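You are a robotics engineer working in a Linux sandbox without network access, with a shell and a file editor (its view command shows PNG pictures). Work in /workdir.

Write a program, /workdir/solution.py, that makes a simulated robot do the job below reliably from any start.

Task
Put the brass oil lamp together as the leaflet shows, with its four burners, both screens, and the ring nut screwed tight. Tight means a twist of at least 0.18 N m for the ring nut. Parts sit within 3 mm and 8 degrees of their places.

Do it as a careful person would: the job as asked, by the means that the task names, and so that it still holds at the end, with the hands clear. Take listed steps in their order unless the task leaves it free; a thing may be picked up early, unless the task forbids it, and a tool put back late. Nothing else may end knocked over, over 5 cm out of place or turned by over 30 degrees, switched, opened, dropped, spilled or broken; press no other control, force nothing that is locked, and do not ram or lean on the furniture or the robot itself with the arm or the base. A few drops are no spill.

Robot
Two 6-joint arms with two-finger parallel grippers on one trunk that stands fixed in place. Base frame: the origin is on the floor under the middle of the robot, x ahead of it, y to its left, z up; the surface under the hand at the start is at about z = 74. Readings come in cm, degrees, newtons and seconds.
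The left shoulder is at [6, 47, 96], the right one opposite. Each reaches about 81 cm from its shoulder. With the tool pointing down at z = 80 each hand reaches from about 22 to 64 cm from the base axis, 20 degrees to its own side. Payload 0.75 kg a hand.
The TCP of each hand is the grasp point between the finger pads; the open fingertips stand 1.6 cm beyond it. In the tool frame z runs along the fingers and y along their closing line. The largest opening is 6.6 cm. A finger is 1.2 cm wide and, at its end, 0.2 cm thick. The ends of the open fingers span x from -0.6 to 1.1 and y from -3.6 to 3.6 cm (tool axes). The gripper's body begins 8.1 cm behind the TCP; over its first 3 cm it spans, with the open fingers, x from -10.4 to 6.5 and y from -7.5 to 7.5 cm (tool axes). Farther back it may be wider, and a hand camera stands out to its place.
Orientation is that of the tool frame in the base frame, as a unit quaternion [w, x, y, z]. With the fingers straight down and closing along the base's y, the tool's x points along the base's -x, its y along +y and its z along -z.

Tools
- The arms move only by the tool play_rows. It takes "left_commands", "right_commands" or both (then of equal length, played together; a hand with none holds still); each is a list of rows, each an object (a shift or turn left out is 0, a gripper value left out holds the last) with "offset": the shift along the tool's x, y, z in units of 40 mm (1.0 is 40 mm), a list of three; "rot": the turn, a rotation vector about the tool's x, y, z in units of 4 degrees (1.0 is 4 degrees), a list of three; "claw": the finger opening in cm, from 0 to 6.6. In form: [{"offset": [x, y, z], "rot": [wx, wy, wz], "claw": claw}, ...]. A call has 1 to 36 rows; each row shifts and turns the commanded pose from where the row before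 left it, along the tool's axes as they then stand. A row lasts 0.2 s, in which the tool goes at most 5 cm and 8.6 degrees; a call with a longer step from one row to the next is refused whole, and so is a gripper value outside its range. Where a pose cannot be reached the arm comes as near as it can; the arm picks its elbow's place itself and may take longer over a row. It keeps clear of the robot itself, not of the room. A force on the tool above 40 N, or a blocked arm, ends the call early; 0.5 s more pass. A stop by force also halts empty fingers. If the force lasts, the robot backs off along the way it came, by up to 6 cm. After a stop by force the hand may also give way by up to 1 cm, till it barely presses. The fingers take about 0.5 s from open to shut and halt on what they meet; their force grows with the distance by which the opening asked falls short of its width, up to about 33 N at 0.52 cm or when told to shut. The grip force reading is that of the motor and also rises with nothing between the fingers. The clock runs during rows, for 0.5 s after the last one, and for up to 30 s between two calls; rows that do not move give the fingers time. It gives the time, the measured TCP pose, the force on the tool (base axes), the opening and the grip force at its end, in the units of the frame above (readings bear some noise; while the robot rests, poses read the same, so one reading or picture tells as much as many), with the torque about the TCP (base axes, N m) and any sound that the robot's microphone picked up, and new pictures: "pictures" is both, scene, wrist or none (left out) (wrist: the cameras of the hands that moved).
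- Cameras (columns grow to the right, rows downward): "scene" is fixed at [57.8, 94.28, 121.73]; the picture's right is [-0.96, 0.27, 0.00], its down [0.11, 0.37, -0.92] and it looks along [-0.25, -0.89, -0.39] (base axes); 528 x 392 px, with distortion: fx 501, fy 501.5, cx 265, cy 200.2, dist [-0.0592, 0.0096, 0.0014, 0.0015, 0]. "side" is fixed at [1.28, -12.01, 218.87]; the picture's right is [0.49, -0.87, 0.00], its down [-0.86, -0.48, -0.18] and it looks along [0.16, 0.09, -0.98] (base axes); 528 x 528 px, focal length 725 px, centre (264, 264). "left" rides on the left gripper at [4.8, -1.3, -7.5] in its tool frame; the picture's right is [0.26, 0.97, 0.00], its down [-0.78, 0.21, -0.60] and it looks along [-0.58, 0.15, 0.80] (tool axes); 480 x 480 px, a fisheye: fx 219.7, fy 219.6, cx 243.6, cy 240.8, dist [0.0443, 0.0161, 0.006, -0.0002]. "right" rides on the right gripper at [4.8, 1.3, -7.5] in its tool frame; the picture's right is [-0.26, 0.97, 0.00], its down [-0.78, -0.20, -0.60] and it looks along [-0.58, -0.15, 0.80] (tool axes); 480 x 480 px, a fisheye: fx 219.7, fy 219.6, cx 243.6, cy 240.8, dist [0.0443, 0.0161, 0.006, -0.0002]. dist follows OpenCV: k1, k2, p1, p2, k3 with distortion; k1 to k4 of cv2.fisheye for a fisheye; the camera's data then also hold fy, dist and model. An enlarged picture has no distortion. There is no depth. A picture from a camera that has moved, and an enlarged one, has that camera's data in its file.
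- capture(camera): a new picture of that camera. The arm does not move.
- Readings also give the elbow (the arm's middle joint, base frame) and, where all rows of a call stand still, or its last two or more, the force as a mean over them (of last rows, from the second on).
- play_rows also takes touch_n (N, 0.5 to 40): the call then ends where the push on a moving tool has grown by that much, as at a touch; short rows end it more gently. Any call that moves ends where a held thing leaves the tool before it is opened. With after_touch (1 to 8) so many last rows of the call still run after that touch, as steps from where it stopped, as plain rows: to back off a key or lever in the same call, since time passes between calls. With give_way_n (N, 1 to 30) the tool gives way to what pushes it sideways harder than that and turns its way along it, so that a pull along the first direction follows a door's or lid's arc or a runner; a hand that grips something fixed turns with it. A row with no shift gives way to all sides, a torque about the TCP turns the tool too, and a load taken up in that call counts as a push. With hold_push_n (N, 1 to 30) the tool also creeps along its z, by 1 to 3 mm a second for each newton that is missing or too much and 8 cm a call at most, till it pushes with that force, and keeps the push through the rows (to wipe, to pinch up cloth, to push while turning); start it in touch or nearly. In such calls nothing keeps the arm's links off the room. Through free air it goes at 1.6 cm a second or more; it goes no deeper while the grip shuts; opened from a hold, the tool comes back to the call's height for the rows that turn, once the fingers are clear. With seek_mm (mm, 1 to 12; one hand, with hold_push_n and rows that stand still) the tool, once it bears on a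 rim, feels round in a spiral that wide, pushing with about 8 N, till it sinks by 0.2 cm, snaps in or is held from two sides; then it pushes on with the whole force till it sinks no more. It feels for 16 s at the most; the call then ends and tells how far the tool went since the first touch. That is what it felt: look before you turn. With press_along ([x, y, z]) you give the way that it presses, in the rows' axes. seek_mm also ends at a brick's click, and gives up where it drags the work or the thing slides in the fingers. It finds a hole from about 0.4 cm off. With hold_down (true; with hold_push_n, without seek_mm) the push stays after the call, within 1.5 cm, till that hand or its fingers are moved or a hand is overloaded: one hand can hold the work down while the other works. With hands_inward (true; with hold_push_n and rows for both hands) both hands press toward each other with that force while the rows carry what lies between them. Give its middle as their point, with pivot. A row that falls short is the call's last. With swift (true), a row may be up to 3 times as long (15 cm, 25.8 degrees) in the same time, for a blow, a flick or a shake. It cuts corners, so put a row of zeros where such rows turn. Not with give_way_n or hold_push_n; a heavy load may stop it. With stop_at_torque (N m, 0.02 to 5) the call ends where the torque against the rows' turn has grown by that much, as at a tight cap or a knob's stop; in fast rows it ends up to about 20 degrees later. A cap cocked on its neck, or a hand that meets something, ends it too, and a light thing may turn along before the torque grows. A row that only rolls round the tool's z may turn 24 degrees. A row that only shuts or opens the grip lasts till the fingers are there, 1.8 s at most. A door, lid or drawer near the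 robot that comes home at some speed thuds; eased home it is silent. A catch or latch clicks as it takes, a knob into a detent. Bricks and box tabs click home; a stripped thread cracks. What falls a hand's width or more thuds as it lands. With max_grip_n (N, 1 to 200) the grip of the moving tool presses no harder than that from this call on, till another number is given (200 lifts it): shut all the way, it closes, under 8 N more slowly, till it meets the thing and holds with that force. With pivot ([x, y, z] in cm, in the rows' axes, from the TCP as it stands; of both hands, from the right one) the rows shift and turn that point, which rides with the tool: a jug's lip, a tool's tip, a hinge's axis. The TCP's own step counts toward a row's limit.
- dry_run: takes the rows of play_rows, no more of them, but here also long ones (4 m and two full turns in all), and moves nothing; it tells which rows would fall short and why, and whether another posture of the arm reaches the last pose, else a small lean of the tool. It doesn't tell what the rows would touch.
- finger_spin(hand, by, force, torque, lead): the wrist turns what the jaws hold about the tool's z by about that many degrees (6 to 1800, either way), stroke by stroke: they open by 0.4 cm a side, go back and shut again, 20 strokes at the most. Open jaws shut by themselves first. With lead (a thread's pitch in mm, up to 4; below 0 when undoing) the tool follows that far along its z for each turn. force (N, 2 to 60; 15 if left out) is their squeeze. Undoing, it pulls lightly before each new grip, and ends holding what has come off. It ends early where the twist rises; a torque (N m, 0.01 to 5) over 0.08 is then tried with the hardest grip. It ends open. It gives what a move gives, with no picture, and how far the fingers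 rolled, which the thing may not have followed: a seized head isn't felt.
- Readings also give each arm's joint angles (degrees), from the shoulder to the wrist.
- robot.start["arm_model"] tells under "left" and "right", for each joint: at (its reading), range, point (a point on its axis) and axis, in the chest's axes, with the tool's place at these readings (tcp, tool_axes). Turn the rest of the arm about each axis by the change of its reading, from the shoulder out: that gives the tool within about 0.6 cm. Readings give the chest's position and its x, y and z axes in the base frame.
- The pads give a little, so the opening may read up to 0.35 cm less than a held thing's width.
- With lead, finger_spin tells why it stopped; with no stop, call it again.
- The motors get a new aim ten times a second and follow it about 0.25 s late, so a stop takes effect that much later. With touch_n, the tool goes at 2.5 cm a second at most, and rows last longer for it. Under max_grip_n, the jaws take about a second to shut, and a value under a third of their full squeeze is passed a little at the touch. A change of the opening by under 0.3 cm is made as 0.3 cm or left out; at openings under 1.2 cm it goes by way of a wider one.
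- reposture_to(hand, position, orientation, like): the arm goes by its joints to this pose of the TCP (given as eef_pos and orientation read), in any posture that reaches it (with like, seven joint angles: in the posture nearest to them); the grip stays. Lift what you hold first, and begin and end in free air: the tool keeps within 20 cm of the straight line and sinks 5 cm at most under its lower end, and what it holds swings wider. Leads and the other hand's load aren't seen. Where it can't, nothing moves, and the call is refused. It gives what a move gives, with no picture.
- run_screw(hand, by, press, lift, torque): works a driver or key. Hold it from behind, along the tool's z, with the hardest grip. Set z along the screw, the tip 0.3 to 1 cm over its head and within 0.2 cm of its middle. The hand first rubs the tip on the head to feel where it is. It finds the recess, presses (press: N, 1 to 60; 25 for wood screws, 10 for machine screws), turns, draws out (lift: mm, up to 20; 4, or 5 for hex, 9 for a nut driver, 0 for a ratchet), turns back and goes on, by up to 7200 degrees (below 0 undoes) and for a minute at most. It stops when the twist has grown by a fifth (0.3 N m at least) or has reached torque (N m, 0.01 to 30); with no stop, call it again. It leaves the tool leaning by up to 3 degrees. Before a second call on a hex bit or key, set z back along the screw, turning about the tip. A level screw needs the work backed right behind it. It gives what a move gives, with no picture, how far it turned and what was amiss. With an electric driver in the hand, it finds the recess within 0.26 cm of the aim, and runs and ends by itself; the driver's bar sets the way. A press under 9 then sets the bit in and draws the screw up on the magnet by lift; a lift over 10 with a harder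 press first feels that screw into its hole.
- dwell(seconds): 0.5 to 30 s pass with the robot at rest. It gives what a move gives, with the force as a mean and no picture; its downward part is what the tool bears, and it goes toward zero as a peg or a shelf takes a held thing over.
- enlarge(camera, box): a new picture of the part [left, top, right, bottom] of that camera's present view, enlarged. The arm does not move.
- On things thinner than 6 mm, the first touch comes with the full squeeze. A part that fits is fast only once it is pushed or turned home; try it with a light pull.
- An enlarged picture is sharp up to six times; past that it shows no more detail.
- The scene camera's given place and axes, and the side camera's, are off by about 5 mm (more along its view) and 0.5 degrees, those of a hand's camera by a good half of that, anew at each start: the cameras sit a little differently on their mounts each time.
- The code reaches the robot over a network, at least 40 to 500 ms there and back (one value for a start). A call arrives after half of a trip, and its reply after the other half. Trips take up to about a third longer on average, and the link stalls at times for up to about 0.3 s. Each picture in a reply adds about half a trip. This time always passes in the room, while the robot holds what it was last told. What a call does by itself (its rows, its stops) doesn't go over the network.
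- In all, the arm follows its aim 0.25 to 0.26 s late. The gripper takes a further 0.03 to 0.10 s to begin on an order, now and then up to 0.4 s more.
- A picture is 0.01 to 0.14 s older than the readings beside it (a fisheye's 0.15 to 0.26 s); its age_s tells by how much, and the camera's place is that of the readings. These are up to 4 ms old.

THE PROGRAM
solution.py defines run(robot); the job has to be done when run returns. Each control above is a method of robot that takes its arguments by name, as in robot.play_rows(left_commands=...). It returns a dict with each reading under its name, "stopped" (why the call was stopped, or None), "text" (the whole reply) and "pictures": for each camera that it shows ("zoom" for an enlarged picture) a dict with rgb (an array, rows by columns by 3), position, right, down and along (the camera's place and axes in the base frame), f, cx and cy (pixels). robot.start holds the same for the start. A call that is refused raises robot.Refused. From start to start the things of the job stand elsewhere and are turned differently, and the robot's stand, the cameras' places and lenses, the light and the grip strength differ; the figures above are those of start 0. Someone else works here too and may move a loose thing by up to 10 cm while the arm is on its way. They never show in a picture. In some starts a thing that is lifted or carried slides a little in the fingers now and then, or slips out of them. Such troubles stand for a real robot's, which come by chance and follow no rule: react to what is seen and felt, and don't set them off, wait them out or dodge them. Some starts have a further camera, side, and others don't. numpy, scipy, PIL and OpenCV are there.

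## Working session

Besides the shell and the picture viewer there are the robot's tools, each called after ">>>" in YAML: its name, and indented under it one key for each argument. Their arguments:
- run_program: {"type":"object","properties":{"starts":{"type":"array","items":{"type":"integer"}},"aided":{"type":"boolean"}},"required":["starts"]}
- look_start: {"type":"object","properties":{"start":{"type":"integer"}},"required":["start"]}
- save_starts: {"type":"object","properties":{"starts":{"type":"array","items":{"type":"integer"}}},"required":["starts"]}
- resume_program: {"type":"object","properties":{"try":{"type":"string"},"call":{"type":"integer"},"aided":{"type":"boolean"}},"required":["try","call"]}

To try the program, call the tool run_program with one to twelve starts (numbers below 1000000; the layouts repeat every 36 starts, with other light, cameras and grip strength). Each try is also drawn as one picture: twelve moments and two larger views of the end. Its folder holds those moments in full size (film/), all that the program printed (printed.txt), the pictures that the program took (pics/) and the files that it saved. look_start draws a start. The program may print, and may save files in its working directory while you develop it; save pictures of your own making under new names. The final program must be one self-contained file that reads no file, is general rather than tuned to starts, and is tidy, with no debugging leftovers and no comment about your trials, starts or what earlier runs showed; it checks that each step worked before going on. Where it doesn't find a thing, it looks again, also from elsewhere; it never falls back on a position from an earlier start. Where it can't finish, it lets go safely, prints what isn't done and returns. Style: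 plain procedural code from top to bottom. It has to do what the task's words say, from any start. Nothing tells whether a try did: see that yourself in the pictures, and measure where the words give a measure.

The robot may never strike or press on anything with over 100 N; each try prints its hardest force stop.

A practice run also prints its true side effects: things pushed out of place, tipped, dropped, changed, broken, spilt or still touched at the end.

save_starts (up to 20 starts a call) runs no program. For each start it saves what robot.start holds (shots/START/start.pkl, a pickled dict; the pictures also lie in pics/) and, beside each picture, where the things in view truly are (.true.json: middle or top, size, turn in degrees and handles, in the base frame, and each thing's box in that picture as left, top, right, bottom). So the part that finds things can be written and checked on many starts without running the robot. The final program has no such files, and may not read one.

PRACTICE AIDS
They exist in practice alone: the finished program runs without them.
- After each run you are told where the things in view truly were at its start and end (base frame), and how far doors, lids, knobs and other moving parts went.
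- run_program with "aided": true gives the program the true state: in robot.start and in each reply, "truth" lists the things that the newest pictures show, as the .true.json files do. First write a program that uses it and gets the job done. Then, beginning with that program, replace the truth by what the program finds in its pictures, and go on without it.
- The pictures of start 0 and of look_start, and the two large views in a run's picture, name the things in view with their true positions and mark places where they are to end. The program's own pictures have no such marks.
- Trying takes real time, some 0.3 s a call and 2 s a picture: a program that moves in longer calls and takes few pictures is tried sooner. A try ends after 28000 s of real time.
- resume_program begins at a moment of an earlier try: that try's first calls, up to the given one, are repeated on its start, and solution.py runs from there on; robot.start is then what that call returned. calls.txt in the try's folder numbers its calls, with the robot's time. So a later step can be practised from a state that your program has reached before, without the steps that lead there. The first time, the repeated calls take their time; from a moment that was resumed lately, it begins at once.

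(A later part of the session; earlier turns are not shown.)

```bash
cd /workdir; cat src/d_motion.py src/e_survey.py
```

```text
# ---------------------------------------------------------------- room to move in

STAND_FRONT, STAND_TOP = 16.0, 84.0   # the slab that carries the arms


def joints_for(hand, tool):
    """The readings at which the tool truly has this pose, or None if the arm can't take it."""
    q = solve_joints(hand, tool @ inverse(NODES[hand]["pose"]))
    if q is None:
        return None
    q = q - ARMS[hand]["offsets"]
    return q if (q > LOWEST).all() and (q < HIGHEST).all() else None


def tool_at(hand, q):
    return forward(hand, q + ARMS[hand]["offsets"]) @ NODES[hand]["pose"]


def strain(q):
    """How near a posture is to the ends of the joints' ranges, and how far the wrist is twisted."""
    margins = np.degrees(np.minimum(q - LOWEST, HIGHEST - q))
    return float((np.maximum(0, 1 - margins / (20, 8, 25, 70, 20, 25)) ** 2).sum() + 0.1 * (q[3] ** 2 + q[5] ** 2))


def hand_corners(width):
    return np.concatenate([s.reshape(-1, 3) for s in fingers(width, FINGER) + [block(*b) for b in HAND_BOXES]])


def arm_points(hand):
    arm = ARMS[hand]
    joints, _, tool = arm_frames(hand, arm["joints"] + arm["offsets"])
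    bones = np.r_[np.linspace(joints[2], joints[4], 10), np.linspace(joints[4], apply(tool, (0, 0, -14)), 3)]
    around = np.concatenate([bones + 6 * sign * axis for axis in np.eye(3) for sign in (-1, 1)])
    body = mesh(*fingers(arm["width"], FINGER), *[block(*box) for box in HAND_BOXES])["cloud"]
    return np.r_[around, apply(tool, body), apply(tool, hand_corners(arm["width"]))]


def cloud_of(name, pose=None):
    return apply(pose_of(name) if pose is None else pose, SHAPES[kind(name)]["cloud"])


def obstacles(hand=None, without=()):
    """Points on all that stands on the table and, for a hand that is named, on the other arm."""
    clouds = [cloud_of(name)[::1 if SHAPES[kind(name)]["radius"] > 5 else 4] for name in things()
              if name not in without and (hand is None or NODES[name]["parent"] != hand)]
    return np.concatenate(clouds + [arm_points(OTHER[hand]) if hand else np.zeros((0, 3))])


def box_distance(points, low, high):
    return np.linalg.norm(np.maximum(np.maximum(low - points, points - high), 0), axis=-1)


def hand_distance(tool, width, points):
    """The least distance from points to a hand."""
    local = apply(inverse(tool), points)
    local = local[(np.abs(local - (-2, 0, -11)) < (13, 12, 17)).all(1)]
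    if not len(local):
        return 4.0
    local[:, 1] = np.abs(local[:, 1])
    sections = np.array(FINGER[:-1])
    x0, x1, y0, y1 = (np.interp(local[:, 2], sections[:, 4], sections[:, k]) for k in range(4))
    to_finger = box_distance(local, np.c_[x0, y0 + width / 2, 0 * x0 - 8.1], np.c_[x1, y1 + width / 2, 0 * x0 + 1.6])
    boxes = np.array(HAND_BOXES)[:, None]
    return float(min(4, to_finger.min(), box_distance(local, boxes[..., ::2], boxes[..., 1::2]).min()))


def clearance(hand, q, width, points, load=None):
    """The least distance of an arm, and of a load (shape, pose in the tool), from points, table and stand."""
    joints, _, tool = arm_frames(hand, q + ARMS[hand]["offsets"])
    corners = apply(tool, hand_corners(width))
    share = np.clip((points - joints[2]) @ (joints[4] - joints[2]) / FOREARM ** 2, 0, 1)[:, None]
    gaps = [hand_distance(tool, width, points), corners[:, 2].min() - TABLE + 0.8,
            np.linalg.norm(points - joints[2] - share * (joints[4] - joints[2]), axis=1).min() - 4]
    if load is not None:
        vertices = load[0]["vertices"]
        gaps.append(box_distance(apply(inverse(tool @ load[1]), points), vertices.min(0), vertices.max(0)).min())
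        corners = np.r_[corners, apply(tool @ load[1], vertices)]
        gaps.append(corners[:, 2].min() - TABLE + 0.8)
    return float(min(*gaps, np.maximum(corners[:, 0] - STAND_FRONT, corners[:, 2] - STAND_TOP).min() - 1))


def load_of(hand):
    name = held(hand)
    return None if name is None else (SHAPES[kind(name)], NODES[name]["pose"])


def lifted(hand, q, height):
    """The posture with the wrist higher, and drawn in toward the shoulder where it must be."""
    tool = raised(forward(hand, q), height)
    wrist = tool[:3, 3] - tool[:3, 2] * WRIST_TO_TCP - SHOULDER[hand]
    limit = max(56.0, length(wrist - (0, 0, height)))
    tool[:2, 3] -= unit(wrist[:2]) * max(0, length(wrist[:2]) - np.sqrt(max(limit ** 2 - wrist[2] ** 2, 1)))
    result = solve_joints(hand, tool)
    if result[4] < LOWEST[4] or np.abs(result - q)[3:].max() > 1.0:
        result[3:] = q[3:]
    return np.clip(result, np.minimum(LOWEST, q), np.maximum(HIGHEST, q))


def route(hand, goal):
    """Postures that lead to the goal over all that is in the way, as low as will do."""
    start, width, load, points = ARMS[hand]["joints"], ARMS[hand]["width"], load_of(hand), obstacles(hand)
    ends = [min(2.5, clearance(hand, q, width, points, load)) for q in (start, goal)]
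    best, best_gap = None, -np.inf
    for level in (0, 84, 88, 92, 97, 102, 107, 112, 118):
        up, down = ([lifted(hand, q, h) for h in np.linspace(0, max(0, level - forward(hand, q)[2, 3]), 6)]
                    for q in (start, goal))
        across = list(np.linspace(up[-1], down[-1], 3 + int(np.abs(up[-1] - down[-1]).max() / 0.06)))
        path = up + across[1:-1] + down[::-1]
        spots = np.array([forward(hand, q)[:3, 3] for q in path])
        gap = min(clearance(hand, q, width, points, load)
                  - min(2.5, *(0.8 * end - 0.1 + 0.2 * length(spot - at) for end, at in zip(ends, spots[[0, -1]])))
                  for q, spot in zip(path, spots))
        if gap > best_gap:
            best, best_gap = path, gap
        if gap >= 0:
            break
    if best_gap < -1.5:
        raise Trouble("there is no free way for the %s arm" % hand)
    return best


# ---------------------------------------------------------------- moving

WEIGHTS = {"stem": 2.1, "dish": 4.0, "font": 5.0, "lid": 1.0, "bracket": 1.0, "spacer": 0.8, "nut": 0.7}   # newtons


def trail(hand, q, sense):
    """How far the soft joints trail their commands, by weight and by friction against the sense they last moved in."""
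    points, axes, tool = arm_frames(hand, q)
    at_elbow, at_hand, at_tool = (np.cross(point - points, axes)[:, 2] / 30
                                  for point in (points[2], points[4] + 7 * tool[:3, 2], tool[:3, 3]))
    own = at_hand + at_elbow * (0, 0.75, 0, 0, 0, 0)
    load = at_tool * WEIGHTS.get(kind(held(hand) or "none"), 0)
    friction = np.abs(own) * (0, 0.37, 0, 0, 0, 0) + (0.1, 0.41, 0.38, 0.1, 0.2, 0.05)
    return np.radians(sense * friction - own * (0, 0.69, 0.4, 2, 0.8, 0) - load * (0, 0.065, 0.065, 0.3, 0.3, 0))


def send(robot, hand, aims, claw=None, **options):
    """Command a list of tool poses, one a row."""
    arm, rows, reply = ARMS[hand], [], None
    for aim in aims:
        start, way = arm["command"], difference(aim, arm["command"])
        parts = int(max(length(way[:3]) / 4.8, np.degrees(length(way[3:])) / 8.2)) + 1
        for part in range(1, parts + 1):
            target = nudged(start, way * part / parts)
            change = difference(inverse(arm["command"]) @ target, np.eye(4))
            rows.append({"offset": (change[:3] / 4).tolist(), "rot": (np.degrees(change[3:]) / 4).tolist(),
                         **({} if claw is None else {"claw": float(claw)})})
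            arm["command"] = target
    for first in range(0, len(rows), 36):
        reply = note(robot.play_rows(**{hand + "_commands": rows[first:first + 36]}, **options))
        if reply["stopped"]:
            arm.update(command=read_tool(reply, hand), sense=np.zeros(6), adrift=True)
            break
    return reply


def follow(robot, hand, path, speed, claw=None, free=True, **options):
    """Go through postures at a speed in cm a second, leading each joint. In free air, learn from what is missed."""
    arm = ARMS[hand]
    path = np.array([arm["joints"], *path])
    ways = np.array([difference(forward(hand, b), forward(hand, a)) for a, b in zip(path, path[1:])])
    turns = np.maximum(np.linalg.norm(ways[:, 3:], axis=1), np.abs(np.diff(path, axis=0)).max(1) * 0.7)
    marks = np.r_[0, np.cumsum(np.maximum(np.linalg.norm(ways[:, :3], axis=1) * 5 / speed, turns / 0.11) + 1e-9)]
    count = int(marks[-1] + min(2, marks[-1]) + 1)
    pace = np.cumsum(np.minimum(3, np.minimum(np.arange(1, count + 1), np.arange(count, 0, -1))))
    arm["lag"] *= np.exp(-np.abs(path[-1] - path[0]).max())
    aims, before = [], path[0]
    for q in np.array([np.interp(pace / pace[-1] * marks[-1], marks, column) for column in path.T]).T:
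        arm["sense"] = np.clip(arm["sense"] + (q - before) / 0.001, -1, 1)
        learned = arm["lag"].mean(0) + arm["sense"] * (arm["lag"][1] - arm["lag"][0]) / 2
        aims.append(forward(hand, q + trail(hand, q, arm["sense"]) + learned))
        before = q
    reply = send(robot, hand, aims + aims[-1:], claw, **options)
    if free and not reply["stopped"]:
        missed = 0.75 * np.clip(path[-1] - arm["joints"], -0.02, 0.02)
        arm["lag"] = np.clip(arm["lag"] + missed * (0.8 + 0.2 * np.outer((-1, 1), arm["sense"])), -0.02, 0.02)
    return reply


def must(reply):
    if reply["stopped"]:
        raise Trouble("the arm was stopped: %s" % reply["stopped"])
    return reply


def reach(hand, tool):
    q = joints_for(hand, tool)
    if q is None:
        raise Trouble("a pose is beyond the %s arm" % hand)
    return q


def travel(robot, hand, q, claw=None):
    must(follow(robot, hand, route(hand, q), 11 if held(hand) else 16, claw))


def slide(robot, hand, tool, speed=5, claw=None, **options):
    """Move the tool along a straight line."""
    start = pose_of(hand)
    way = difference(tool, start)
    count = int(length(way[:3]) + length(way[3:]) * 10) + 1
    path = [joints_for(hand, nudged(start, way * k / count)) for k in range(1, count)]
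    return follow(robot, hand, [q for q in path if q is not None] + [reach(hand, tool)], speed, claw, **options)


def jaws(robot, hand, width, **options):
    return send(robot, hand, [ARMS[hand]["command"]], width, **options)


def take_command(robot, hand):
    """Rows only ever say 'so much farther', so at the outset and after a stop, tell the arm where it is to be."""
    arm = ARMS[hand]
    tool = forward(hand, arm["joints"] + trail(hand, arm["joints"], 0))
    x, y, z, w = Rotation.from_matrix(tool[:3, :3]).as_quat()
    note(robot.reposture_to(hand=hand, position=tool[:3, 3].tolist(), orientation=[w, x, y, z], like=arm["angles"]))
    arm.update(command=tool, sense=np.zeros(6), lag=np.zeros((2, 6)), adrift=False)


def station(hand, x, y, z, azimuth, tilt):
    """The posture for a pose given as for the left hand, mirrored for the right."""
    side = 1 if hand == "left" else -1
    return reach(hand, frame((x, side * y, z), pointing(side * azimuth, tilt)))


def park(robot, hand):
    home = station(hand, 30, 42, 106, 0, 10)
    if np.abs(home - ARMS[hand]["joints"]).max() > 0.1:
        travel(robot, hand, home, None if held(hand) else OPEN)


# ---------------------------------------------------------------- finding the parts

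COUNTS = {"foot": 1, "dish": 1, "font": 1, "bracket": 1, "stem": 1, "nut": 1, "spacer": 1, "lid": 1,
          "burner": 4, "screen": 2}
LEANS = {"stem": (0, 82), "spacer": (0, 90), "nut": (0, 101), "burner": (0, 90)}   # degrees, as a part can rest
SYMMETRY = {"font": 90, "bracket": 180, "nut": 180, "screen": 180}
STATIONS = [(30, 42, 106, 0, 10), (36, 13, 106, -10, 15), (50, 33, 107, -105, 25), (44, 26, 108, 35, 10),
            (31, 22, 105, -60, 0), (52, 45, 105, -40, 15)]
LOST = set()   # things that are not where they were last seen
VIEWS = []     # wide pictures, each with the readings it was taken at


def missing(kinds=COUNTS):
    return [k for k in kinds if sum(kind(name) == k and name not in LOST for name in things()) < COUNTS[k]]


def resting(part, lean, yaw, place):
    """The pose of a part that rests on the table, or a screen in its holder, with its bulk over a place."""
    axes = rot_z(np.radians(yaw)) @ rot_x(np.radians(lean))
    height = TABLE + 0.6 * (part == "screen" and lean == 0) - (SHAPES[part]["vertices"] @ axes[2]).min()
    return frame((*(place[:2] - (axes @ SHAPES[part]["cloud"].mean(0))[:2]), height), axes)


def on_table(name, pose, shift):
    """Believe a thing to rest at a pose, give or take a shift."""
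    upright = pose[2, 2] > 0.9
    lean = 2 if kind(name) == "screen" else 0.1 if upright else 4
    spin = 0.1 if upright and kind(name) not in SYMMETRY else min(10, 15 * shift)
    put(name, None, pose, spread(shift, shift, 0.02 if upright else 0.08, lean, lean, spin))


def ground_point(picture, place, height):
    camera = pose_of("camera " + picture["hand"])
    ray = camera[:3, :3] @ rays(picture, place)[0]
    return camera[:3, 3] + ray * (height - camera[2, 3]) / min(ray[2], -0.05)


def identify(picture, direction, colour, kinds):
    """Try the missing kinds of part on a patch of colour, and take the one that fits."""
    view, centre = inverse(pose_of("camera " + picture["hand"])), pixels(picture, direction)[0]
    depth = length(apply(view, ground_point(picture, centre, TABLE + 2)))
    signs, guesses = evidence(picture, colour, in_view(picture, LOST), depth - 10), []
    for part in kinds:
        shape = SHAPES[part]
        for lean in LEANS.get(part, (0,)):
            tried = []
            for yaw in range(0, 360 if lean else SYMMETRY.get(part, 1), 20 if lean else 10):
                height, place = apply(resting(part, lean, yaw, np.zeros(2)), shape["cloud"].mean(0))[2], centre
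                for limit in (70, 20):
                    pose = resting(part, lean, yaw, ground_point(picture, place, height))
                    shift, score = best_shift(picture, signs, shape, view @ pose, limit)
                    place = place + shift
                    if score < 0.3:
                        break
                tried.append((score, part, resting(part, lean, yaw, ground_point(picture, place, height))))
            guesses.append(max(tried, key=lambda guess: guess[0]))
    best = (0, None, None, None)
    for score, part, pose in sorted(guesses, key=lambda guess: -guess[0])[:3]:
        if score > 0.5 and all(length(pose_of(name)[:2, 3] - pose[:2, 3]) > 2.5
                               for name in things() if name not in LOST and kind(name) in COUNTS):
            on_table(part + " guess", pose, 0.4)
            result = fit(picture, part + " guess") if showing(picture["hand"], part + " guess") > 0.7 else None
            del NODES[part + " guess"]
            if sound(result) and result["edges"] > 0.6 and result["edges"] + score > max(1.3, best[0]):
                best = (result["edges"] + score, part, pose, result)
    _, part, pose, result = best
    if part is None:
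        return
    names = [part] if COUNTS[part] == 1 else ["%s %d" % (part, i + 1) for i in range(COUNTS[part])]
    name = min((n for n in names if n in LOST or n not in NODES),
               key=lambda n: length(pose_of(n)[:3, 3] - pose[:3, 3]) if n in NODES else 12)
    on_table(name, pose, 6)
    result["sensitivity"] = relation(name, picture["hand"])
    believe(result)
    LOST.discard(name)


def discover(robot, hand, wide):
    """Take a closer look at each patch of a part's colour that no known thing explains."""
    for colour, mask in (("brass", "brass"), ("copper", "copper"), ("screen", "green")):
        kinds = [part for part in COUNTS if COLOURS.get(part, "brass") == colour]
        _, labels, stats, centres = cv2.connectedComponentsWithStats(
            cv2.morphologyEx((wide[mask] > 0.5).astype(np.uint8), cv2.MORPH_CLOSE, np.ones((3, 3), np.uint8)))
        for label in 1 + np.argsort(-stats[1:, 4]):
            patch = (labels == label).astype(np.uint8)
            ring = cv2.dilate(patch, np.ones((9, 9), np.uint8)) > patch
            for _ in range(3):
                free = patch.copy()
                if not missing(kinds) or free.sum() < 15 or (wide["table"] + wide["wood"])[ring].mean() < 0.3:
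                    break
                for shape, pose, material in in_view(wide, LOST):
                    if material != "wood":
                        free[cv2.dilate(silhouette(wide, shape, pose), np.ones((5, 5), np.uint8)) > 0] = 0
                places = np.argwhere(free)[:, ::-1]
                if len(places) < max(15, patch.sum() / 20):
                    break
                centre, known = np.median(places, axis=0), len(things()) - len(LOST)
                point = ground_point(wide, centre, TABLE + 1.5)
                if point[0] < STAND_FRONT or length(point - pose_of("camera " + hand)[:3, 3]) > 62:
                    break
                edge = [ground_point(wide, place, TABLE + 1.5) for place in places[::1 + len(places) // 60]]
                picture = close_picture(robot, hand, edge, 2.0)
                if picture is not None:
                    identify(picture, rays(wide, centre)[0], colour, missing(kinds))
                if len(things()) - len(LOST) == known:
                    break


def loose_things():
    return [name for name in things() if kind(name) in COUNTS and NODES[name]["parent"] is None]


def scan(robot, hand, limit=6):
    """From where the hand is, look at known things, which calibrates the arm, and then for missing ones."""
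    wide, eye = wide_picture(robot, hand), pose_of("camera " + hand)[:3, 3]
    if "holder" not in NODES:
        VIEWS.append((wide, ARMS[hand]["joints"]))
    near = [name for name in loose_things() if name not in LOST and length(pose_of(name)[:3, 3] - eye) < 58]
    near = [name for name in near if showing(hand, name) > 0.75]
    for name in sorted(near, key=lambda name: -SHAPES[kind(name)]["radius"])[:limit]:
        if look(robot, hand, name) is False:
            on_table(name, pose_of(name), 1.5)
            if look(robot, hand, name) is False:
                LOST.add(name)
    discover(robot, hand, wide)


def seen_as(points, layer):
    """How much points in the room have a colour in each wide picture; NaN where it doesn't show them."""
    values = []
    for wide, joints in VIEWS:
        hand = wide["hand"]
        seen = apply(inverse(forward(hand, joints + ARMS[hand]["offsets"]) @ NODES["camera " + hand]["pose"]), points)
        u, v = np.clip(pixels(wide, seen), 0, np.array(wide["rgb"].shape[1::-1]) - 1).round().astype(int).T
        values.append(np.where((unit(seen)[:, 2] > 0.5) & (wide["dark"][v, u] < 0.5), wide[layer][v, u], np.nan))
    return np.array(values)


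def best_pose(poses, within, around, layer):
    """Of some poses, the one at which points within a thing have its colour and points around it have not."""
    points = np.r_[within, around]
    signs = np.r_[np.ones(len(within)), -np.ones(len(around))]
    values = seen_as(np.concatenate([apply(pose, points) for pose in poses]), layer) - 0.35
    return poses[(np.nansum(values, 0).reshape(len(poses), -1) @ signs).argmax()]


def find_furniture():
    """The table's near edge, the leaflet and the holder are only kept clear of; wide pictures place them well enough."""
    strips = [(x, seen_as(np.array([(x, y, TABLE) for y in range(-30, 31, 2)]), "table")) for x in range(16, 44)]
    edge = next((x for x, seen in strips if np.nansum(seen - 0.4) > 10), 40)
    put("table", None, frame((edge, 0, TABLE)), np.zeros(6))
    board = np.array([(0.68 * z, y, z) for z in (1, 3, 8, 16, 24) for y in np.linspace(-20, 20, 9)])
    beside = np.array([(x, y, 0) for x in (-1, -3) for y in np.linspace(-20, 20, 9)]
                      + [(0.68 * z, y, z) for z in (2, 6, 10, 14, 18) for y in (-23, 23)])
    pose = frame((62, 0, TABLE))
    for size in (3, 0.6):
        steps = np.arange(-6, 7) * size
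        pose = best_pose([nudged(pose, spread(x, 2 * y, 0, 0, 0, 2.5 * a)) for x in steps for y in steps for a in steps],
                         board, beside, "paper")
    put("leaflet", None, pose, np.zeros(6))
    top = np.array([(x, y, 1.7) for x in np.linspace(-5, 5, 4) for y in np.linspace(-8.5, 8.5, 6)])
    beside = np.array([(x, y, 0) for x in (-7, 7) for y in np.linspace(-8, 8, 5)]
                      + [(x, y, 0) for x in np.linspace(-5, 5, 4) for y in (-10.5, 10.5)])
    screens = [pose_of(name) for name in things() if kind(name) == "screen"]
    pose = frame((*np.mean(screens, 0)[:2, 3], TABLE))
    pose = best_pose([pose @ turned(a) @ frame((0, -5.7, 0)) for a in range(0, 360, 2)], top, beside, "wood")
    put("holder", None, pose, np.zeros(6))
    VIEWS.clear()


def search(robot, kinds=COUNTS, least=0):
    """Look from one station after another till nothing of these kinds is missing."""
    for number, numbers in enumerate(STATIONS):
        for hand in HANDS:
            if number >= least and not missing(kinds):
                return
            if not held(hand):
                park(robot, OTHER[hand])
                travel(robot, hand, station(hand, *numbers), OPEN)
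                scan(robot, hand)
    if missing(kinds):
        raise Trouble("not found: " + ", ".join(missing(kinds)))


def survey(robot):
    for hand in HANDS:
        tool = pose_of(hand)
        must(follow(robot, hand, [lifted(hand, ARMS[hand]["joints"], h) for h in
                                  np.linspace(0, max(0, 106 - tool[2, 3]), 6)], 16))
        park(robot, hand)
        take_command(robot, hand)
        for width in (2.0, OPEN):
            jaws(robot, hand, width)
            observe(close_picture(robot, hand, pose_of(hand)[:3, 3], 5), hand)
    search(robot, least=3)
    find_furniture()
```

```bash
cd /workdir; cat src/f_plan.py
```

```text
# ---------------------------------------------------------------- choosing grips and places

PAD = np.array([0.39, 0, 1.1])        # the middle between the pads, in the tool frame
# For each part: the height on its axis at which it is gripped, its width there, and the tilt of the tool that suits it.
GRIPS = {"foot": (6.5, 0.78, 55), "stem": (1.9, 3.58, 55), "dish": (1.7, 2.8, 50), "font": (4.0, 4.4, 35),
         "lid": (0.95, 4.8, 30), "bracket": (1.0, 2.4, 30), "spacer": (1.45, 2.78, 35), "burner": (2.0, 1.6, 30),
         "screen": (4.6, 0.4, 20), "nut": (3.9, 4.23, 20)}
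SEATS = {"stem": 2.55, "dish": 7.05, "font": 9.48, "lid": 13.66, "bracket": 15.46, "spacer": 16.96, "nut": 20.38}
NUT_HOME, PITCH = 19.66, 0.125   # the nut's seat is the start of the thread; it is screwed down to here
SOCKET, SLOT = frame((SOCKET_RADIUS, 0, 2.0)), frame((SLOT_RADIUS, 0, 0.3))
YAWS = range(0, 360, 15)


def upright(pose):
    return pose[2, 2] > 0.9


def opening(name):
    return min(OPEN, GRIPS[kind(name)][1] + 2)


def grips(name, part):
    """Poses of the tool, its jaws level, that take a part at a pose, each with what speaks against it."""
    height, _, best = GRIPS[kind(name)]
    along, azimuths, askew, tilts = 0, (0, 180), [0], range(-45, 70, 5)
    if not upright(part):
        along, best = heading(part[:3, 2]), None
        askew = [-50, -25, 0, 25, 50] if kind(name) == "nut" else [0]
    elif kind(name) in ("screen", "nut"):
        along = heading(part[:3, 1])
    elif kind(name) == "bracket":
        along, askew = heading(part[:3, 0]), [-30, -15, 0, 15, 30]
    else:
        azimuths, tilts = YAWS, range(0, 70, 5)
    for azimuth in azimuths:
        for turn in askew:
            for tilt in tilts:
                axes = pointing(along + azimuth + turn, tilt)
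                cost = (turn / 20) ** 2 + (0 if best is None else ((tilt - best) / 30) ** 2)
                yield cost, frame(apply(part, (0, 0, height)) - axes @ PAD, axes)


def posture_cost(hand, tool, rise):
    """How strained the arm is at a pose and some way above it."""
    postures = [joints_for(hand, raised(tool, height)) for height in (0, rise)]
    if postures[0] is None or postures[1] is None or np.abs(postures[0] - postures[1]).max() > 1.2:
        return np.inf
    return 2 * sum(strain(q) for q in postures)


def crowding(hand, tool, width, points):
    gaps = np.array([hand_distance(tool, width, points), clearance(hand, joints_for(hand, tool), width, points)])
    return np.inf if gaps.min() < 0.25 else float((np.maximum(0, 2.5 - gaps) ** 2).sum() / 2 + 20 * max(0, 0.7 - gaps.min()))


def around(name, part):
    """What a hand has to keep clear of when it holds a part at a pose: not what lies just under the part."""
    points, (height, width, _) = obstacles(without=[name]), GRIPS[kind(name)]
    own = SHAPES[kind(name)]["cloud"]
    points = np.r_[points, apply(part, own[own[:, 2] > height + 4])]
    offsets = points - apply(part, (0, 0, height))
    return points[(np.hypot(offsets[:, 0], offsets[:, 1]) > width / 2 + 2.5) | (offsets[:, 2] > -0.6)]


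def goal_pose(goal):
    return pose_of(goal["parent"]) @ goal["pose"]


def best_goal(name, hand, grip, goals, memory, hover=3):
    """The cost and the goal at which a part with this pose in the tool is put most easily."""
    ranked, best, ungrip = [], (np.inf, None), inverse(grip)
    for goal in goals:
        tool = goal_pose(goal) @ ungrip
        key = (hand, (np.round(tool * 50) + 0.0).tobytes())
        if key not in memory:
            memory[key] = [posture_cost(hand, tool, goal["rise"] + hover), None]
        ranked.append((goal["cost"] + memory[key][0], key, tool, goal))
    for cost, key, tool, goal in sorted(ranked, key=lambda entry: entry[0]):
        if cost >= best[0]:
            break
        if memory[key][1] is None:
            place = goal_pose(goal)[:3, 3].round(1).tobytes()
            if place not in memory:
                memory[place] = around(name, goal_pose(goal))
            memory[key][1] = crowding(hand, tool, GRIPS[kind(name)][1] + 0.8, memory[place])
        best = min(best, (cost + memory[key][1], goal), key=lambda entry: entry[0])
    return best


def plan(name, goals, part=None):
    """The cost, the hand and the part's pose in its tool with which a part gets to one of the goals most easily."""
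    part = pose_of(name) if part is None else part
    points, memory, best = around(name, part), {}, (np.inf, None, None)
    ranked = [(cost + posture_cost(hand, tool, 7), hand, tool) for cost, tool in grips(name, part) for hand in HANDS]
    for cost, hand, tool in sorted(ranked, key=lambda entry: entry[0]):
        if cost + min(goal["cost"] for goal in goals) >= best[0]:
            break
        cost += crowding(hand, tool, opening(name), points)
        if cost < best[0]:
            grip = inverse(tool) @ part
            best = min(best, (cost + best_goal(name, hand, grip, goals, memory)[0], hand, grip), key=lambda e: e[0])
    return best


def goal(parent, pose, rise, cost=0.0):
    """A pose in the parent's frame that a part reaches by coming straight down from a rise above it."""
    return {"parent": parent, "pose": pose, "rise": rise, "cost": cost}


def on_rod(part, yaw, cost=0.0):
    return goal("foot", raised(turned(yaw), SEATS[part]), ROD_TOP - SEATS[part], cost)


def in_slot(hole, cost=0.0):
    return [goal("bracket", hole @ turned(yaw), 1.1, cost) for yaw in (0, 180)]


def free_holes(parent, first, count):
    taken = [NODES[name]["pose"][:3, 3] for name in things() if NODES[name]["parent"] == parent]
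    holes = [turned(360 * k / count) @ first for k in range(count)]
    return [hole for hole in holes if all(length(hole[:3, 3] - place) > 2 for place in taken)]


def imagine_lamp(site, yaw, without=()):
    """For planning, let the lamp stand at a site, all but its screens on, the bracket at a yaw. Gives what undoes it."""
    foot = frame(site, pose_of("foot")[:3, :3])
    poses = {"foot": foot, **{part: foot @ on_rod(part, yaw + 45 * (part == "font"))["pose"] for part in SEATS}}
    poses.update({"burner %d" % (k + 1): poses["font"] @ turned(90 * k) @ SOCKET for k in range(4)})
    before = {name: NODES[name] for name in poses if name not in without}
    NODES.update({name: {**node, "parent": None, "pose": poses[name]} for name, node in before.items()})
    return before


def screens_cost(site, yaw):
    """How hard it will be to set the screens with the lamp at a site and its bracket at a yaw."""
    before = imagine_lamp(site, yaw)
    slots = [in_slot(turned(end) @ SLOT) for end in (0, 180)]
    cost = sum(min(20, plan(name, goals)[0]) for goals in slots for name in ("screen 1", "screen 2")) / 2
    NODES.update(before)
    return cost


def bracket_cost(yaw):
    direct = plan("bracket", [on_rod("bracket", yaw + turn) for turn in (0, 180)])[0]
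    return min(10, direct) / 2 + screens_cost(pose_of("foot")[:3, 3], yaw)


def seats(name):
    """The goals that a part has on the lamp."""
    part = kind(name)
    if part == "burner":
        return [goal("font", hole @ turned(yaw), 1.1) for hole in free_holes("font", SOCKET, 4) for yaw in YAWS]
    if part == "screen":
        holes, other = free_holes("bracket", SLOT, 2), "screen 2" if name == "screen 1" else "screen 1"
        costs = [min(30, plan(other, in_slot(hole))[0]) for hole in holes[::-1]] if len(holes) == 2 else [0]
        return [target for hole, cost in zip(holes, costs) for target in in_slot(hole, cost)]
    if part == "font":
        costs = np.array([bracket_cost(yaw + 45) for yaw in range(0, 180, 15)]).reshape(2, 6).min(0)
        return [on_rod(part, yaw, costs[yaw % 90 // 15]) for yaw in YAWS]
    if part == "bracket":
        yaws = heading(NODES["font"]["pose"][:3, 0]) + np.array([45, 135])
        costs = [screens_cost(pose_of("foot")[:3, 3], yaw) for yaw in yaws]
        return [on_rod(part, yaw + turn, cost) for yaw, cost in zip(yaws, costs) for turn in (0, 180)]
    return [on_rod(part, yaw) for yaw in YAWS]


def table_places(radius):
    """A grid of places on which a radius is well on the table, and their distances from the two shoulders."""
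    places = np.array([(x, y, TABLE) for x in np.arange(pose_of("table")[0, 3] + radius + 1.5, 58, 1.5)
                       for y in np.arange(-60, 61, 1.5)])
    return places, np.array([np.hypot(*(places - SHOULDER[hand])[:, :2].T) for hand in HANDS])


def from_track(points, start, ends):
    """For each straight track from a start to one of the ends, how far points lie beside it or ahead of it."""
    offsets, ways = (points - start)[:, :2], (ends - start)[:, :2]
    shares = offsets @ ways.T / ((ways ** 2).sum(1) + 1e-9)
    distances = np.linalg.norm(offsets[:, None] - np.clip(shares, 0, 1)[..., None] * ways, axis=2)
    return np.where(shares > 0, distances, 99)


def spread_out(places, costs, spacing, count):
    """The numbers of the cheapest places that lie some way apart."""
    chosen, costs = [], costs.copy()
    while len(chosen) < count and costs.min() < 60:
        chosen.append(costs.argmin())
        costs[np.linalg.norm(places - places[chosen[-1]], axis=1) < spacing] = np.inf
    return chosen


def lamp_site():
    """Where to slide the foot so that both arms reach it, one from straight above, and the parts that are in the way."""
    foot = pose_of("foot")[:3, 3]
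    places, reaches = table_places(6.2)
    places, reaches = np.r_[[foot], places], np.c_[[length((foot - SHOULDER[hand])[:2]) for hand in HANDS], reaches]
    costs = (np.maximum(0, [(reaches.min(0) - 49.5) / 1.0, (reaches.max(0) - 62) / 3, (31 - places[:, 0]) / 3]) ** 2).sum(0)
    costs[1:] += 3
    blocking = {}
    for name in set(things()) - {"foot"}:
        points = cloud_of(name)[::4]
        room = np.linalg.norm(points[:, None, :2] - places[:, :2], axis=2).min(0)
        late = kind(name) not in ("stem", "dish", "holder")   # taken when the dish already hangs over the table
        blocking[name] = (room < (9.5 if late else 6.5)) | (from_track(points, foot, places).min(0) < 7.2)
        moving = {"holder": 99, "leaflet": 99, "screen": 99, "burner": 3, "nut": 3}.get(kind(name), 2)
        costs += np.where(blocking[name], moving, (np.maximum(0, (13 if late else 8) - room) / 2.5) ** 2)
    best = (np.inf, 0)
    for i in spread_out(places, costs, 2.5, 10):
        if costs[i] < best[0]:
            best = min(best, (costs[i] + min(screens_cost(places[i], yaw) for yaw in range(0, 180, 30)), i))
    site, blockers = places[best[1]], [name for name in blocking if blocking[name][best[1]]]
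    for name in set(loose_things()) - {"foot", "stem", "dish", "screen 1", "screen 2", *blockers}:
        if length(pose_of(name)[:3, 3] - site) < 22:
            before = imagine_lamp(site, 0, [name, "bracket"])
            if plan(name, [goal(None, pose_of(name), 1)])[0] > 10:
                blockers.append(name)
            NODES.update(before)
    return site, sorted(blockers, key=lambda name: length(pose_of(name)[:3, 3] - foot))


def stopovers(name, site, onward=()):
    """Goals on the table, clear of the lamp's way to its site, at which a part can be taken anew for onward goals."""
    part, foot, goals = kind(name), pose_of("foot")[:3, 3], []
    radius = np.linalg.norm(SHAPES[part]["vertices"][:, :2], axis=1).max()
    places, reaches = table_places(radius)
    points = obstacles(without=[name])
    room = np.array([np.hypot(*(points - place)[:, :2].T).min() for place in places]) - radius
    to_lamp = np.minimum(from_track(places, foot, np.array([site]))[:, 0] + 5, np.linalg.norm(places - site, axis=1))
    costs = (np.maximum(0, [(5 - room) / 2, (reaches.min(0) - 52) / 4, (36 - reaches.min(0)) / 3, (27 - places[:, 0]) / 3,
                            (radius + (9 if onward else 15) - to_lamp) / 1.5]) ** 2).sum(0)
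    costs += reaches.max(0) / (12 if onward else 30) + 99 * (room < 1.2)
    for i in spread_out(places, costs, 6, 14):
        for yaw in range(0, 180, 30) if part == "bracket" else [0]:
            further = plan(name, onward, resting(part, 0, yaw, places[i]))[0] if onward else 0
            if not upright(pose_of(name)):
                further = min(further, 15)
            if further < np.inf:
                goals += [goal(None, resting(part, 0, yaw + turn, places[i]), 1, costs[i] + further)
                          for turn in ((0, 180) if part == "bracket" else range(0, 360, 20))]
        if not upright(pose_of(name)):   # at worst it is only turned, to lie across the arm's direction
            away = heading(min((places[i] - SHOULDER[hand] for hand in HANDS), key=length))
            goals += [goal(None, resting(part, LEANS[part][1], away + turn, places[i]), 1, costs[i] + 35)
                      for turn in (0, 180)]
    return goals


def as_held(name, pose):
    """A pose on the table, at the place and yaw of another, in which a part leans as it does now."""
    axes = rot_z(np.radians(heading(pose[:3, 0]))) @ pose_of(name)[:3, :3]
    return frame((*pose[:2, 3], TABLE - (SHAPES[kind(name)]["vertices"] @ axes[2]).min()), axes)


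def next_goals(name):
    """A part's seats, and stopovers too where the direct way is awkward."""
    goals = seats(name)
    if kind(name) == "screen" or plan(name, goals)[0] < min(goal["cost"] for goal in goals) + 7:
        return goals
    return goals + stopovers(name, pose_of("foot")[:3, 3], goals)
```

```bash
cd /workdir; cat src/g_handle.py src/h_main.py
```

```text
# ---------------------------------------------------------------- taking and putting

SLIDE = spread(0.03, 0.005, 0.03, 0.1, 0.7, 0.1)   # how a part may shift between the pads from one look to the next


def lose(name):
    on_table(name, pose_of(name), 3)
    LOST.add(name)


def find_again(robot, hand, name):
    """Look for a part that is not where it was: from here, and then from elsewhere."""
    lose(name)
    scan(robot, hand)
    search(robot)


def still_there(robot, hand, name):
    """Look at a loose part, and for it if it has been moved. True if it is about where it was."""
    expected = pose_of(name)
    on_table(name, expected, 0.7)
    if not look(robot, hand, name, 3.2):
        find_again(robot, hand, name)
        return False
    return length(difference(pose_of(name), expected) * (1, 1, 1, 5, 5, 5)) < 1.5


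def grasp(robot, name, goals):
    """Shut a hand on a part with a grip that suits one of the goals. Gives the hand, or None if the part has moved."""
    def aim(distance):
        tool = pose_of(name) @ inverse(grip)
        return tool @ frame((0, 0, -distance)) if name == "foot" else raised(tool, distance)

    _, hand, grip = plan(name, goals)
    if hand is None:
        raise Trouble("no hand can take the " + name)
    park(robot, OTHER[hand])
    travel(robot, hand, reach(hand, aim(7)), opening(name))
    if not still_there(robot, hand, name):
        return None
    for distance in (4.5, 2.5, 1.0):
        must(slide(robot, hand, aim(distance)))
        if distance < 4 and look(robot, hand, name) is False:
            raise Trouble("the %s is not between the fingers" % name)
    for _ in range(3):
        must(slide(robot, hand, aim(0.4)))
        must(slide(robot, hand, aim(0.05)))
        if length(apply(aim(0), PAD) - apply(pose_of(hand), PAD)) < 0.2:
            break
        must(slide(robot, hand, aim(1.0)))
    jaws(robot, hand, 0)
    if abs(ARMS[hand]["width"] + 0.1 - GRIPS[kind(name)][1]) > 0.4:
        raise Trouble("the grip on the %s is amiss" % name)
    centred = inverse(pose_of(hand)) @ pose_of(name)
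    centred[1, 3] -= apply(centred, (0, 0, GRIPS[kind(name)][0]))[1]
    put(name, hand, pose_of(hand) @ centred, spread(0.15, 0.04, 0.15, 0.8, 3, 3 if kind(name) in SYMMETRY else 0.8))
    return hand


def gripping(hand):
    return ARMS[hand]["width"] > 0.06


def lift(robot, hand, name):
    """Raise a held part off what it stands on, or off the rod."""
    place = apply(inverse(pose_of("foot")), pose_of(name)[:3, 3])
    height = ROD_TOP + 1.5 - place[2] if length(place[:2]) < 1 else 4
    path = [lifted(hand, ARMS[hand]["joints"], h) for h in np.linspace(0, max(height, 0.5), 12)]
    must(follow(robot, hand, path, 4))


def check_grip(robot, hand, name):
    """Measure how a part sits in the fingers."""
    for scale in (1, 6, 20, 40):
        if not gripping(hand):
            break
        loosen(name, scale * SLIDE)
        if look(robot, hand, name):
            return
    raise Trouble("the %s has slipped" % name)


def watch(robot, hand, point, sweep):
    """Bring the free hand's camera to see a point from the side, clear of the poses that the working hand will take."""
    worker, mount = OTHER[hand], NODES["camera " + hand]["pose"]
    sight = heading(point - pose_of("camera " + worker)[:3, 3])
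    body = mesh(*fingers(ARMS[worker]["width"], FINGER), *[block(*box) for box in HAND_BOXES])
    points = np.concatenate([obstacles(hand)] + [apply(tool, body["cloud"]) for tool in sweep])
    hiding = [(SHAPES[kind(name)], pose_of(name)) for name in things()] + [(body, sweep[0])]
    marks = point + np.array([(0, 0, z) for z in (0.1, 0.5, 1.0)])
    ranked, best = [], (np.inf, None)
    for azimuth in YAWS:
        for dip in (10, 25, 40):
            for distance in (19, 24, 30):
                axes, ray = pointing(azimuth, 65 - dip), pointing(azimuth, 90 - dip)[:, 2]
                q = joints_for(hand, frame(point - ray * distance - axes @ mount[:3, 3], axes))
                if q is not None:
                    ranked.append((2 * strain(q) + 5 * np.cos(np.radians(azimuth - sight)) ** 2 + distance / 10
                                   + ((dip - 22) / 30) ** 2 + 0.3 * np.abs(q - ARMS[hand]["joints"]).max(), q))
    for cost, q in sorted(ranked, key=lambda entry: entry[0]):
        if cost >= best[0]:
            break
        view = inverse(tool_at(hand, q) @ mount)
        hidden = np.any([covered(shape, view @ pose, apply(view, marks), 1.7) for shape, pose in hiding], 0).mean()
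        gap = clearance(hand, q, OPEN, points)
        if gap > 1:
            best = min(best, (cost + 6 * hidden + (4 - min(4, gap)) ** 2, q), key=lambda entry: entry[0])
    if best[1] is not None:
        travel(robot, hand, best[1], OPEN)


def check_lamp(robot, hand):
    """See that the lamp still stands where it stood."""
    expected = pose_of("foot")[:3, 3]
    for shift in (0.3, 1.5):
        loosen("foot", spread(shift, shift, 0, 0, 0, 0))
        if look(robot, hand, "foot") or look(robot, OTHER[hand], "foot"):
            break
    else:
        if not on_lamp("stem"):
            find_again(robot, hand, "foot")
    if length(pose_of("foot")[:3, 3] - expected) > 2:
        DONE.discard("foot")
        raise Trouble("the lamp has been moved")


def compare(robot, hand, name, parent, point):
    """With both cameras, measure round a point what a held part is to go onto, and the part. True if both were seen."""
    loosen(name, SLIDE)
    seen = []
    for eye in (hand, OTHER[hand]):
        near = cloud_of(name)
        near = near[np.linalg.norm(near - apply(pose_of(name), (0, 0, 1)), axis=1) < 4]
        picture = close_picture(robot, eye, np.r_[near, [point, point - (0, 0, 2)]], 1.0)
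        seen.append([bool(observe(picture, thing)) for thing in (parent, name)])
    parent_seen, part_seen = np.any(seen, 0)
    if not part_seen:
        check_grip(robot, hand, name)
    return parent_seen and part_seen


def holding(name, target, height):
    """The tool's pose at which the held part is a height above its goal."""
    return raised(goal_pose(target), height) @ inverse(NODES[name]["pose"])


def off_goal(name, target):
    return difference(pose_of(name), goal_pose(target))


def carry(robot, hand, name, goals):
    """Bring the held part over the easiest of its goals. Gives that goal."""
    for hover in (3, 1.5):
        target = best_goal(name, hand, NODES[name]["pose"], goals, {}, hover)[1]
        if target is not None:
            travel(robot, hand, reach(hand, holding(name, target, target["rise"] + hover)))
            return target
    raise Trouble("the %s can't be put down as it is held" % name)


def line_up(robot, hand, name, target):
    """Come down in steps till the part hangs just over its rod or hole. Errors are mended on the way down only."""
    parent, rise, limit = target["parent"], target["rise"], 0.05 if kind(name) == "screen" else 0.1
    check_lamp(robot, OTHER[hand])
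    if parent != "foot":
        loosen(parent, spread(0, 0, 0, 0, 0, 2))
    compare(robot, hand, name, parent, raised(goal_pose(target), rise)[:3, 3])
    for attempt in range(6):
        for height in (1.4, 0.75, 0.35):
            must(slide(robot, hand, holding(name, target, rise + height)))
            seen = compare(robot, hand, name, parent, raised(goal_pose(target), rise)[:3, 3])
        if seen and length(off_goal(name, target)[:2]) < limit + 0.01 * attempt:
            return
    raise Trouble("the %s can't be lined up" % name)


def lower(robot, hand, name, target):
    """Lower a part that is lined up, looking on the way. False if it sticks; one that slips out goes on by itself."""
    rise = target["rise"]
    first = max(0.0, rise - 1.5)
    for height in [rise - 0.6, *np.linspace(first, 0, int(first / 5) + 1 + (first > 0))]:
        reply = slide(robot, hand, holding(name, target, height), 3, free=False)
        if not gripping(hand):
            return True
        must(reply)
        compare(robot, hand, name, target["parent"], pose_of(name)[:3, 3])
        off = off_goal(name, target)
        if length(off[:2]) > 0.5 or off[2] > height + (0.9 if height else 0.45):
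            return False
    return True


def set_down(robot, hand, name, target):
    for height in (2, 0.8, 0):
        must(slide(robot, hand, holding(name, target, height), 3, free=height > 0))
    let_go(robot, hand, name, target)
    look(robot, hand, name)


def insert(robot, hand, name, target):
    rise = target["rise"]
    watch(robot, OTHER[hand], raised(goal_pose(target), rise)[:3, 3],
          [holding(name, target, height) for height in (rise, rise / 2, 0)])
    for _ in range(5):
        line_up(robot, hand, name, target)
        if lower(robot, hand, name, target):
            let_go(robot, hand, name, target)
            return confirm(robot, name, target)
        must(slide(robot, hand, raised(pose_of(hand), rise + 1.5 - off_goal(name, target)[2]), 3, free=False))
    raise Trouble("the %s doesn't go into its place" % name)


def back_off(robot, hand):
    q = joints_for(hand, pose_of(hand) @ frame((0, 0, -4)))
    follow(robot, hand, [lifted(hand, ARMS[hand]["joints"], 4) if q is None else q], 5)
    if ARMS[hand]["adrift"]:
        take_command(robot, hand)


def let_go(robot, hand, name, target):
    jaws(robot, hand, min(OPEN, GRIPS[kind(name)][1] + 1))
    pose = goal_pose(target)
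    pose = pose @ turned(heading((inverse(pose) @ pose_of(name))[:3, 0]))
    if target["parent"] is None:
        on_table(name, pose, 0.4)
    else:
        put(name, target["parent"], pose, spread(0.05, 0.05, 0.15, 1.5, 1.5, 3 if kind(name) in SYMMETRY else 0.1))
    back_off(robot, hand)


def seen_on_lamp(robot, name):
    """Look at a part on the lamp from where the hands are, and then from elsewhere."""
    if any([look(robot, eye, name) for eye in HANDS if showing(eye, name) > 0.3]):
        return True
    loosen(name, spread(0.1, 0.1, 0.3, 4, 4, 0))
    for eye in HANDS:
        park(robot, OTHER[eye])
        watch(robot, eye, apply(pose_of(name), SHAPES[kind(name)]["middle"]), [pose_of(OTHER[eye])])
        if look(robot, eye, name):
            return True
    return False


def confirm(robot, name, target):
    """See that a part that was let go sits in its place. If it doesn't, it counts as loose again."""
    if not seen_on_lamp(robot, name):
        if kind(name) in ("burner", "screen", "nut"):   # the others can't leave the rod
            lose(name)
            raise Trouble("the %s is not in its place" % name)
        return
    off = off_goal(name, target)
    if length(off[:3]) > 0.3 or np.degrees(length(off[3:6 if name == "bracket" else 5])) > 5.5:
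        on_table(name, pose_of(name), 0.2)
        raise Trouble("the %s doesn't sit right" % name)


def move(robot, name, goals):
    """Take a part and put it at one of the goals, unless it turns out to have been moved."""
    hand = grasp(robot, name, goals)
    if hand is not None:
        lift(robot, hand, name)
        check_grip(robot, hand, name)
        target = carry(robot, hand, name, goals)
        check_grip(robot, hand, name)
        (insert if target["parent"] else set_down)(robot, hand, name, target)


def slide_foot(robot, site):
    """The foot is more than a hand may lift, so it is drawn over the table by its rod."""
    target = goal(None, frame(site, pose_of("foot")[:3, :3]), 0)
    hand = grasp(robot, "foot", [target])
    if hand is not None:
        tool = frame(pose_of(hand)[:3, 3] + (site - pose_of("foot")[:3, 3]) * (1, 1, 0), pose_of(hand)[:3, :3])
        must(slide(robot, hand, tool, 3, free=False))
        let_go(robot, hand, "foot", goal(None, frame((*pose_of("foot")[:2, 3], TABLE)), 0))
        still_there(robot, hand, "foot")


# ---------------------------------------------------------------- screwing the nut down

RING_TOP = 6.1   # the height on the nut at which the TCP is held to pinch the top of the ring by its faces
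TIGHT = 0.38     # N m as read at the wrist, whose friction adds about 0.05


def roll(robot, hand, degrees, sink=0.0, pace=8.0, **options):
    """Turn the last joint alone, by a pace in degrees a row."""
    start, count = ARMS[hand]["command"], int(abs(degrees) / pace) + 1
    return send(robot, hand, [start @ frame((0, 0, sink * share), rot_z(np.radians(degrees * share)))
                              for share in np.arange(1, count + 1) / count], **options)


def on_ring(hand):
    """The pose in which a hand pinches the ring from straight above, its wrist with room to turn on."""
    nut = NODES["nut"]["pose"]
    for turn in (0, 180):
        tool = pose_of("foot") @ frame((0, 0, nut[2, 3] + RING_TOP), pointing(heading(nut[:3, 0]) + turn, 0))
        q = joints_for(hand, tool)
        if q is not None and -136 < np.degrees(q[5]) < 46:
            return tool
    raise Trouble("the nut is beyond the %s arm" % hand)


def measure_nut(robot):
    loosen("foot", spread(0.08, 0.08, 0, 0, 0, 0))
    for eye in HANDS:
        observe(close_picture(robot, eye, cloud_of("nut"), 1.0), "nut")


def stroke(robot, hand):
    """Pinch the ring, turn it by about half a turn and let go. True if it has come tight."""
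    jaws(robot, hand, 0)
    if not 0.35 < ARMS[hand]["width"] < 1.2:
        raise Trouble("the grip on the nut's ring is amiss")
    start, twist = np.degrees(ARMS[hand]["joints"][5]), 0.0
    if roll(robot, hand, 90 - start, 0.1, stop_at_torque=0.2)["stopped"]:
        for _ in range(12):
            twist = roll(robot, hand, 4, pace=2.1)[hand + "_torque"][2]
            if twist > TIGHT:
                break
    turn = np.degrees(ARMS[hand]["joints"][5]) - start
    jaws(robot, hand, 5.8)
    NODES["nut"]["pose"] = raised(NODES["nut"]["pose"], -PITCH * turn / 360) @ turned(-turn)
    loosen("nut", spread(0, 0, 0.04, 0, 0, 6))
    return twist > TIGHT


def screw(robot):
    hand = min(HANDS, key=lambda hand: length((pose_of("foot")[:3, 3] - SHOULDER[hand])[:2]))
    if not seen_on_lamp(robot, "nut"):
        lose("nut")
        raise Trouble("the nut is not on the rod")
    park(robot, OTHER[hand])
    travel(robot, hand, reach(hand, raised(on_ring(hand), 3)), 5.8)
    watch(robot, OTHER[hand], apply(pose_of("nut"), (0, 0, 1)), [on_ring(hand) @ turned(a) for a in range(0, 360, 45)])
    for _ in range(22):
        measure_nut(robot)
        off = difference(pose_of(hand), on_ring(hand))
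        if length(off[:2]) > 0.2 or abs(off[2]) > 0.5 or abs(off[5]) > 0.1:
            for height in (0.6, 0):
                must(slide(robot, hand, raised(on_ring(hand), height)))
        if stroke(robot, hand):
            break
        if ARMS[hand]["adrift"]:
            take_command(robot, hand)
        must(roll(robot, hand, -180, -0.04))
    else:
        raise Trouble("the nut doesn't come tight")
    measure_nut(robot)
    back_off(robot, hand)
    if NODES["nut"]["pose"][2, 3] > NUT_HOME + 0.3:
        raise Trouble("the nut jams above its seat")


# ---------------------------------------------------------------- the job

BURNERS, SCREENS = ["burner %d" % k for k in (1, 2, 3, 4)], ["screen 1", "screen 2"]
STEPS = ["survey", "foot", "stem", "dish", "font", *BURNERS, "lid", "bracket", "spacer", "nut", "tightening",
         *SCREENS, "inspection"]
DONE = set()   # the steps, other than putting a part on, that are done


def on_lamp(name):
    return name in NODES and NODES[name]["parent"] in ("foot", "font", "bracket")


def steps_left():
    return [name for name in STEPS if name not in DONE and not on_lamp(name)]


def set_foot(robot):
    """Bring the foot to where the lamp can be built, first moving aside what is in the way."""
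    site, blockers = lamp_site()
    if on_lamp("stem") or not blockers and length(site - pose_of("foot")[:3, 3]) < 1:
        DONE.add("foot")
    elif blockers:
        move(robot, blockers[0], stopovers(blockers[0], site))
    else:
        slide_foot(robot, site)


def inspect(robot):
    """See that nothing has fallen out since it was put in, and that the bracket lies between the spouts."""
    for name in ("font", "bracket"):
        loosen(name, spread(0, 0, 0, 0, 0, 1.5))
    for name in ["bracket", *SCREENS, *BURNERS]:
        if not seen_on_lamp(robot, name) and name != "bracket":
            lose(name)
            raise Trouble("the %s is no longer in its place" % name)
    if abs(heading((inverse(pose_of("font")) @ pose_of("bracket"))[:3, 0]) % 90 - 45) > 8:
        print("not done: the bracket has turned from its place between the spouts")


def work_on(robot, name):
    """Take the next move toward a step."""
    if name in ("survey", "tightening", "inspection"):
        {"survey": survey, "tightening": screw, "inspection": inspect}[name](robot)
        DONE.add(name)
    elif LOST:
        search(robot)
    elif name == "foot":
        set_foot(robot)
    else:
        alike = [other for other in steps_left() if kind(other) == kind(name)]
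        if len(alike) > 1:
            name = min(alike, key=lambda other: plan(other, seats(other))[0])
        move(robot, name, next_goals(name))


def free_hand(robot, hand):
    """After trouble, set down what a hand still holds, open it and draw it back."""
    name = held(hand)
    if name not in (None, "foot") and gripping(hand):
        lift(robot, hand, name)
        take_command(robot, hand)
        park(robot, OTHER[hand])
        goals = stopovers(name, pose_of("foot")[:3, 3])
        goals += [goal(None, as_held(name, other["pose"]), 1, other["cost"] + 50) for other in goals]
        return set_down(robot, hand, name, carry(robot, hand, name, goals))
    jaws(robot, hand, min(OPEN, max(ARMS[hand]["width"], 2) + 1))
    if name is not None:
        lose(name)
    back_off(robot, hand)


def recover(robot):
    for hand in sorted(HANDS, key=lambda hand: held(hand) is not None):
        for _ in range(3):
            try:
                if held(hand) or not held(OTHER[hand]):
                    free_hand(robot, hand)
                break
            except (Trouble, robot.Refused) as trouble:
                print(trouble)


def work(robot):
    setbacks = 0
    for _ in range(70):
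        if not steps_left() or setbacks > 12:
            break
        try:
            work_on(robot, steps_left()[0])
        except (Trouble, robot.Refused) as trouble:
            print(trouble)
            setbacks += 1
            recover(robot)
    for hand in HANDS:
        try:
            park(robot, hand)
        except (Trouble, robot.Refused) as trouble:
            print(trouble)
    print("not done: " + ", ".join(steps_left()) if steps_left() else "the lamp is put together")


def run(robot):
    DONE.clear()
    LOST.clear()
    begin(robot)
    work(robot)
```

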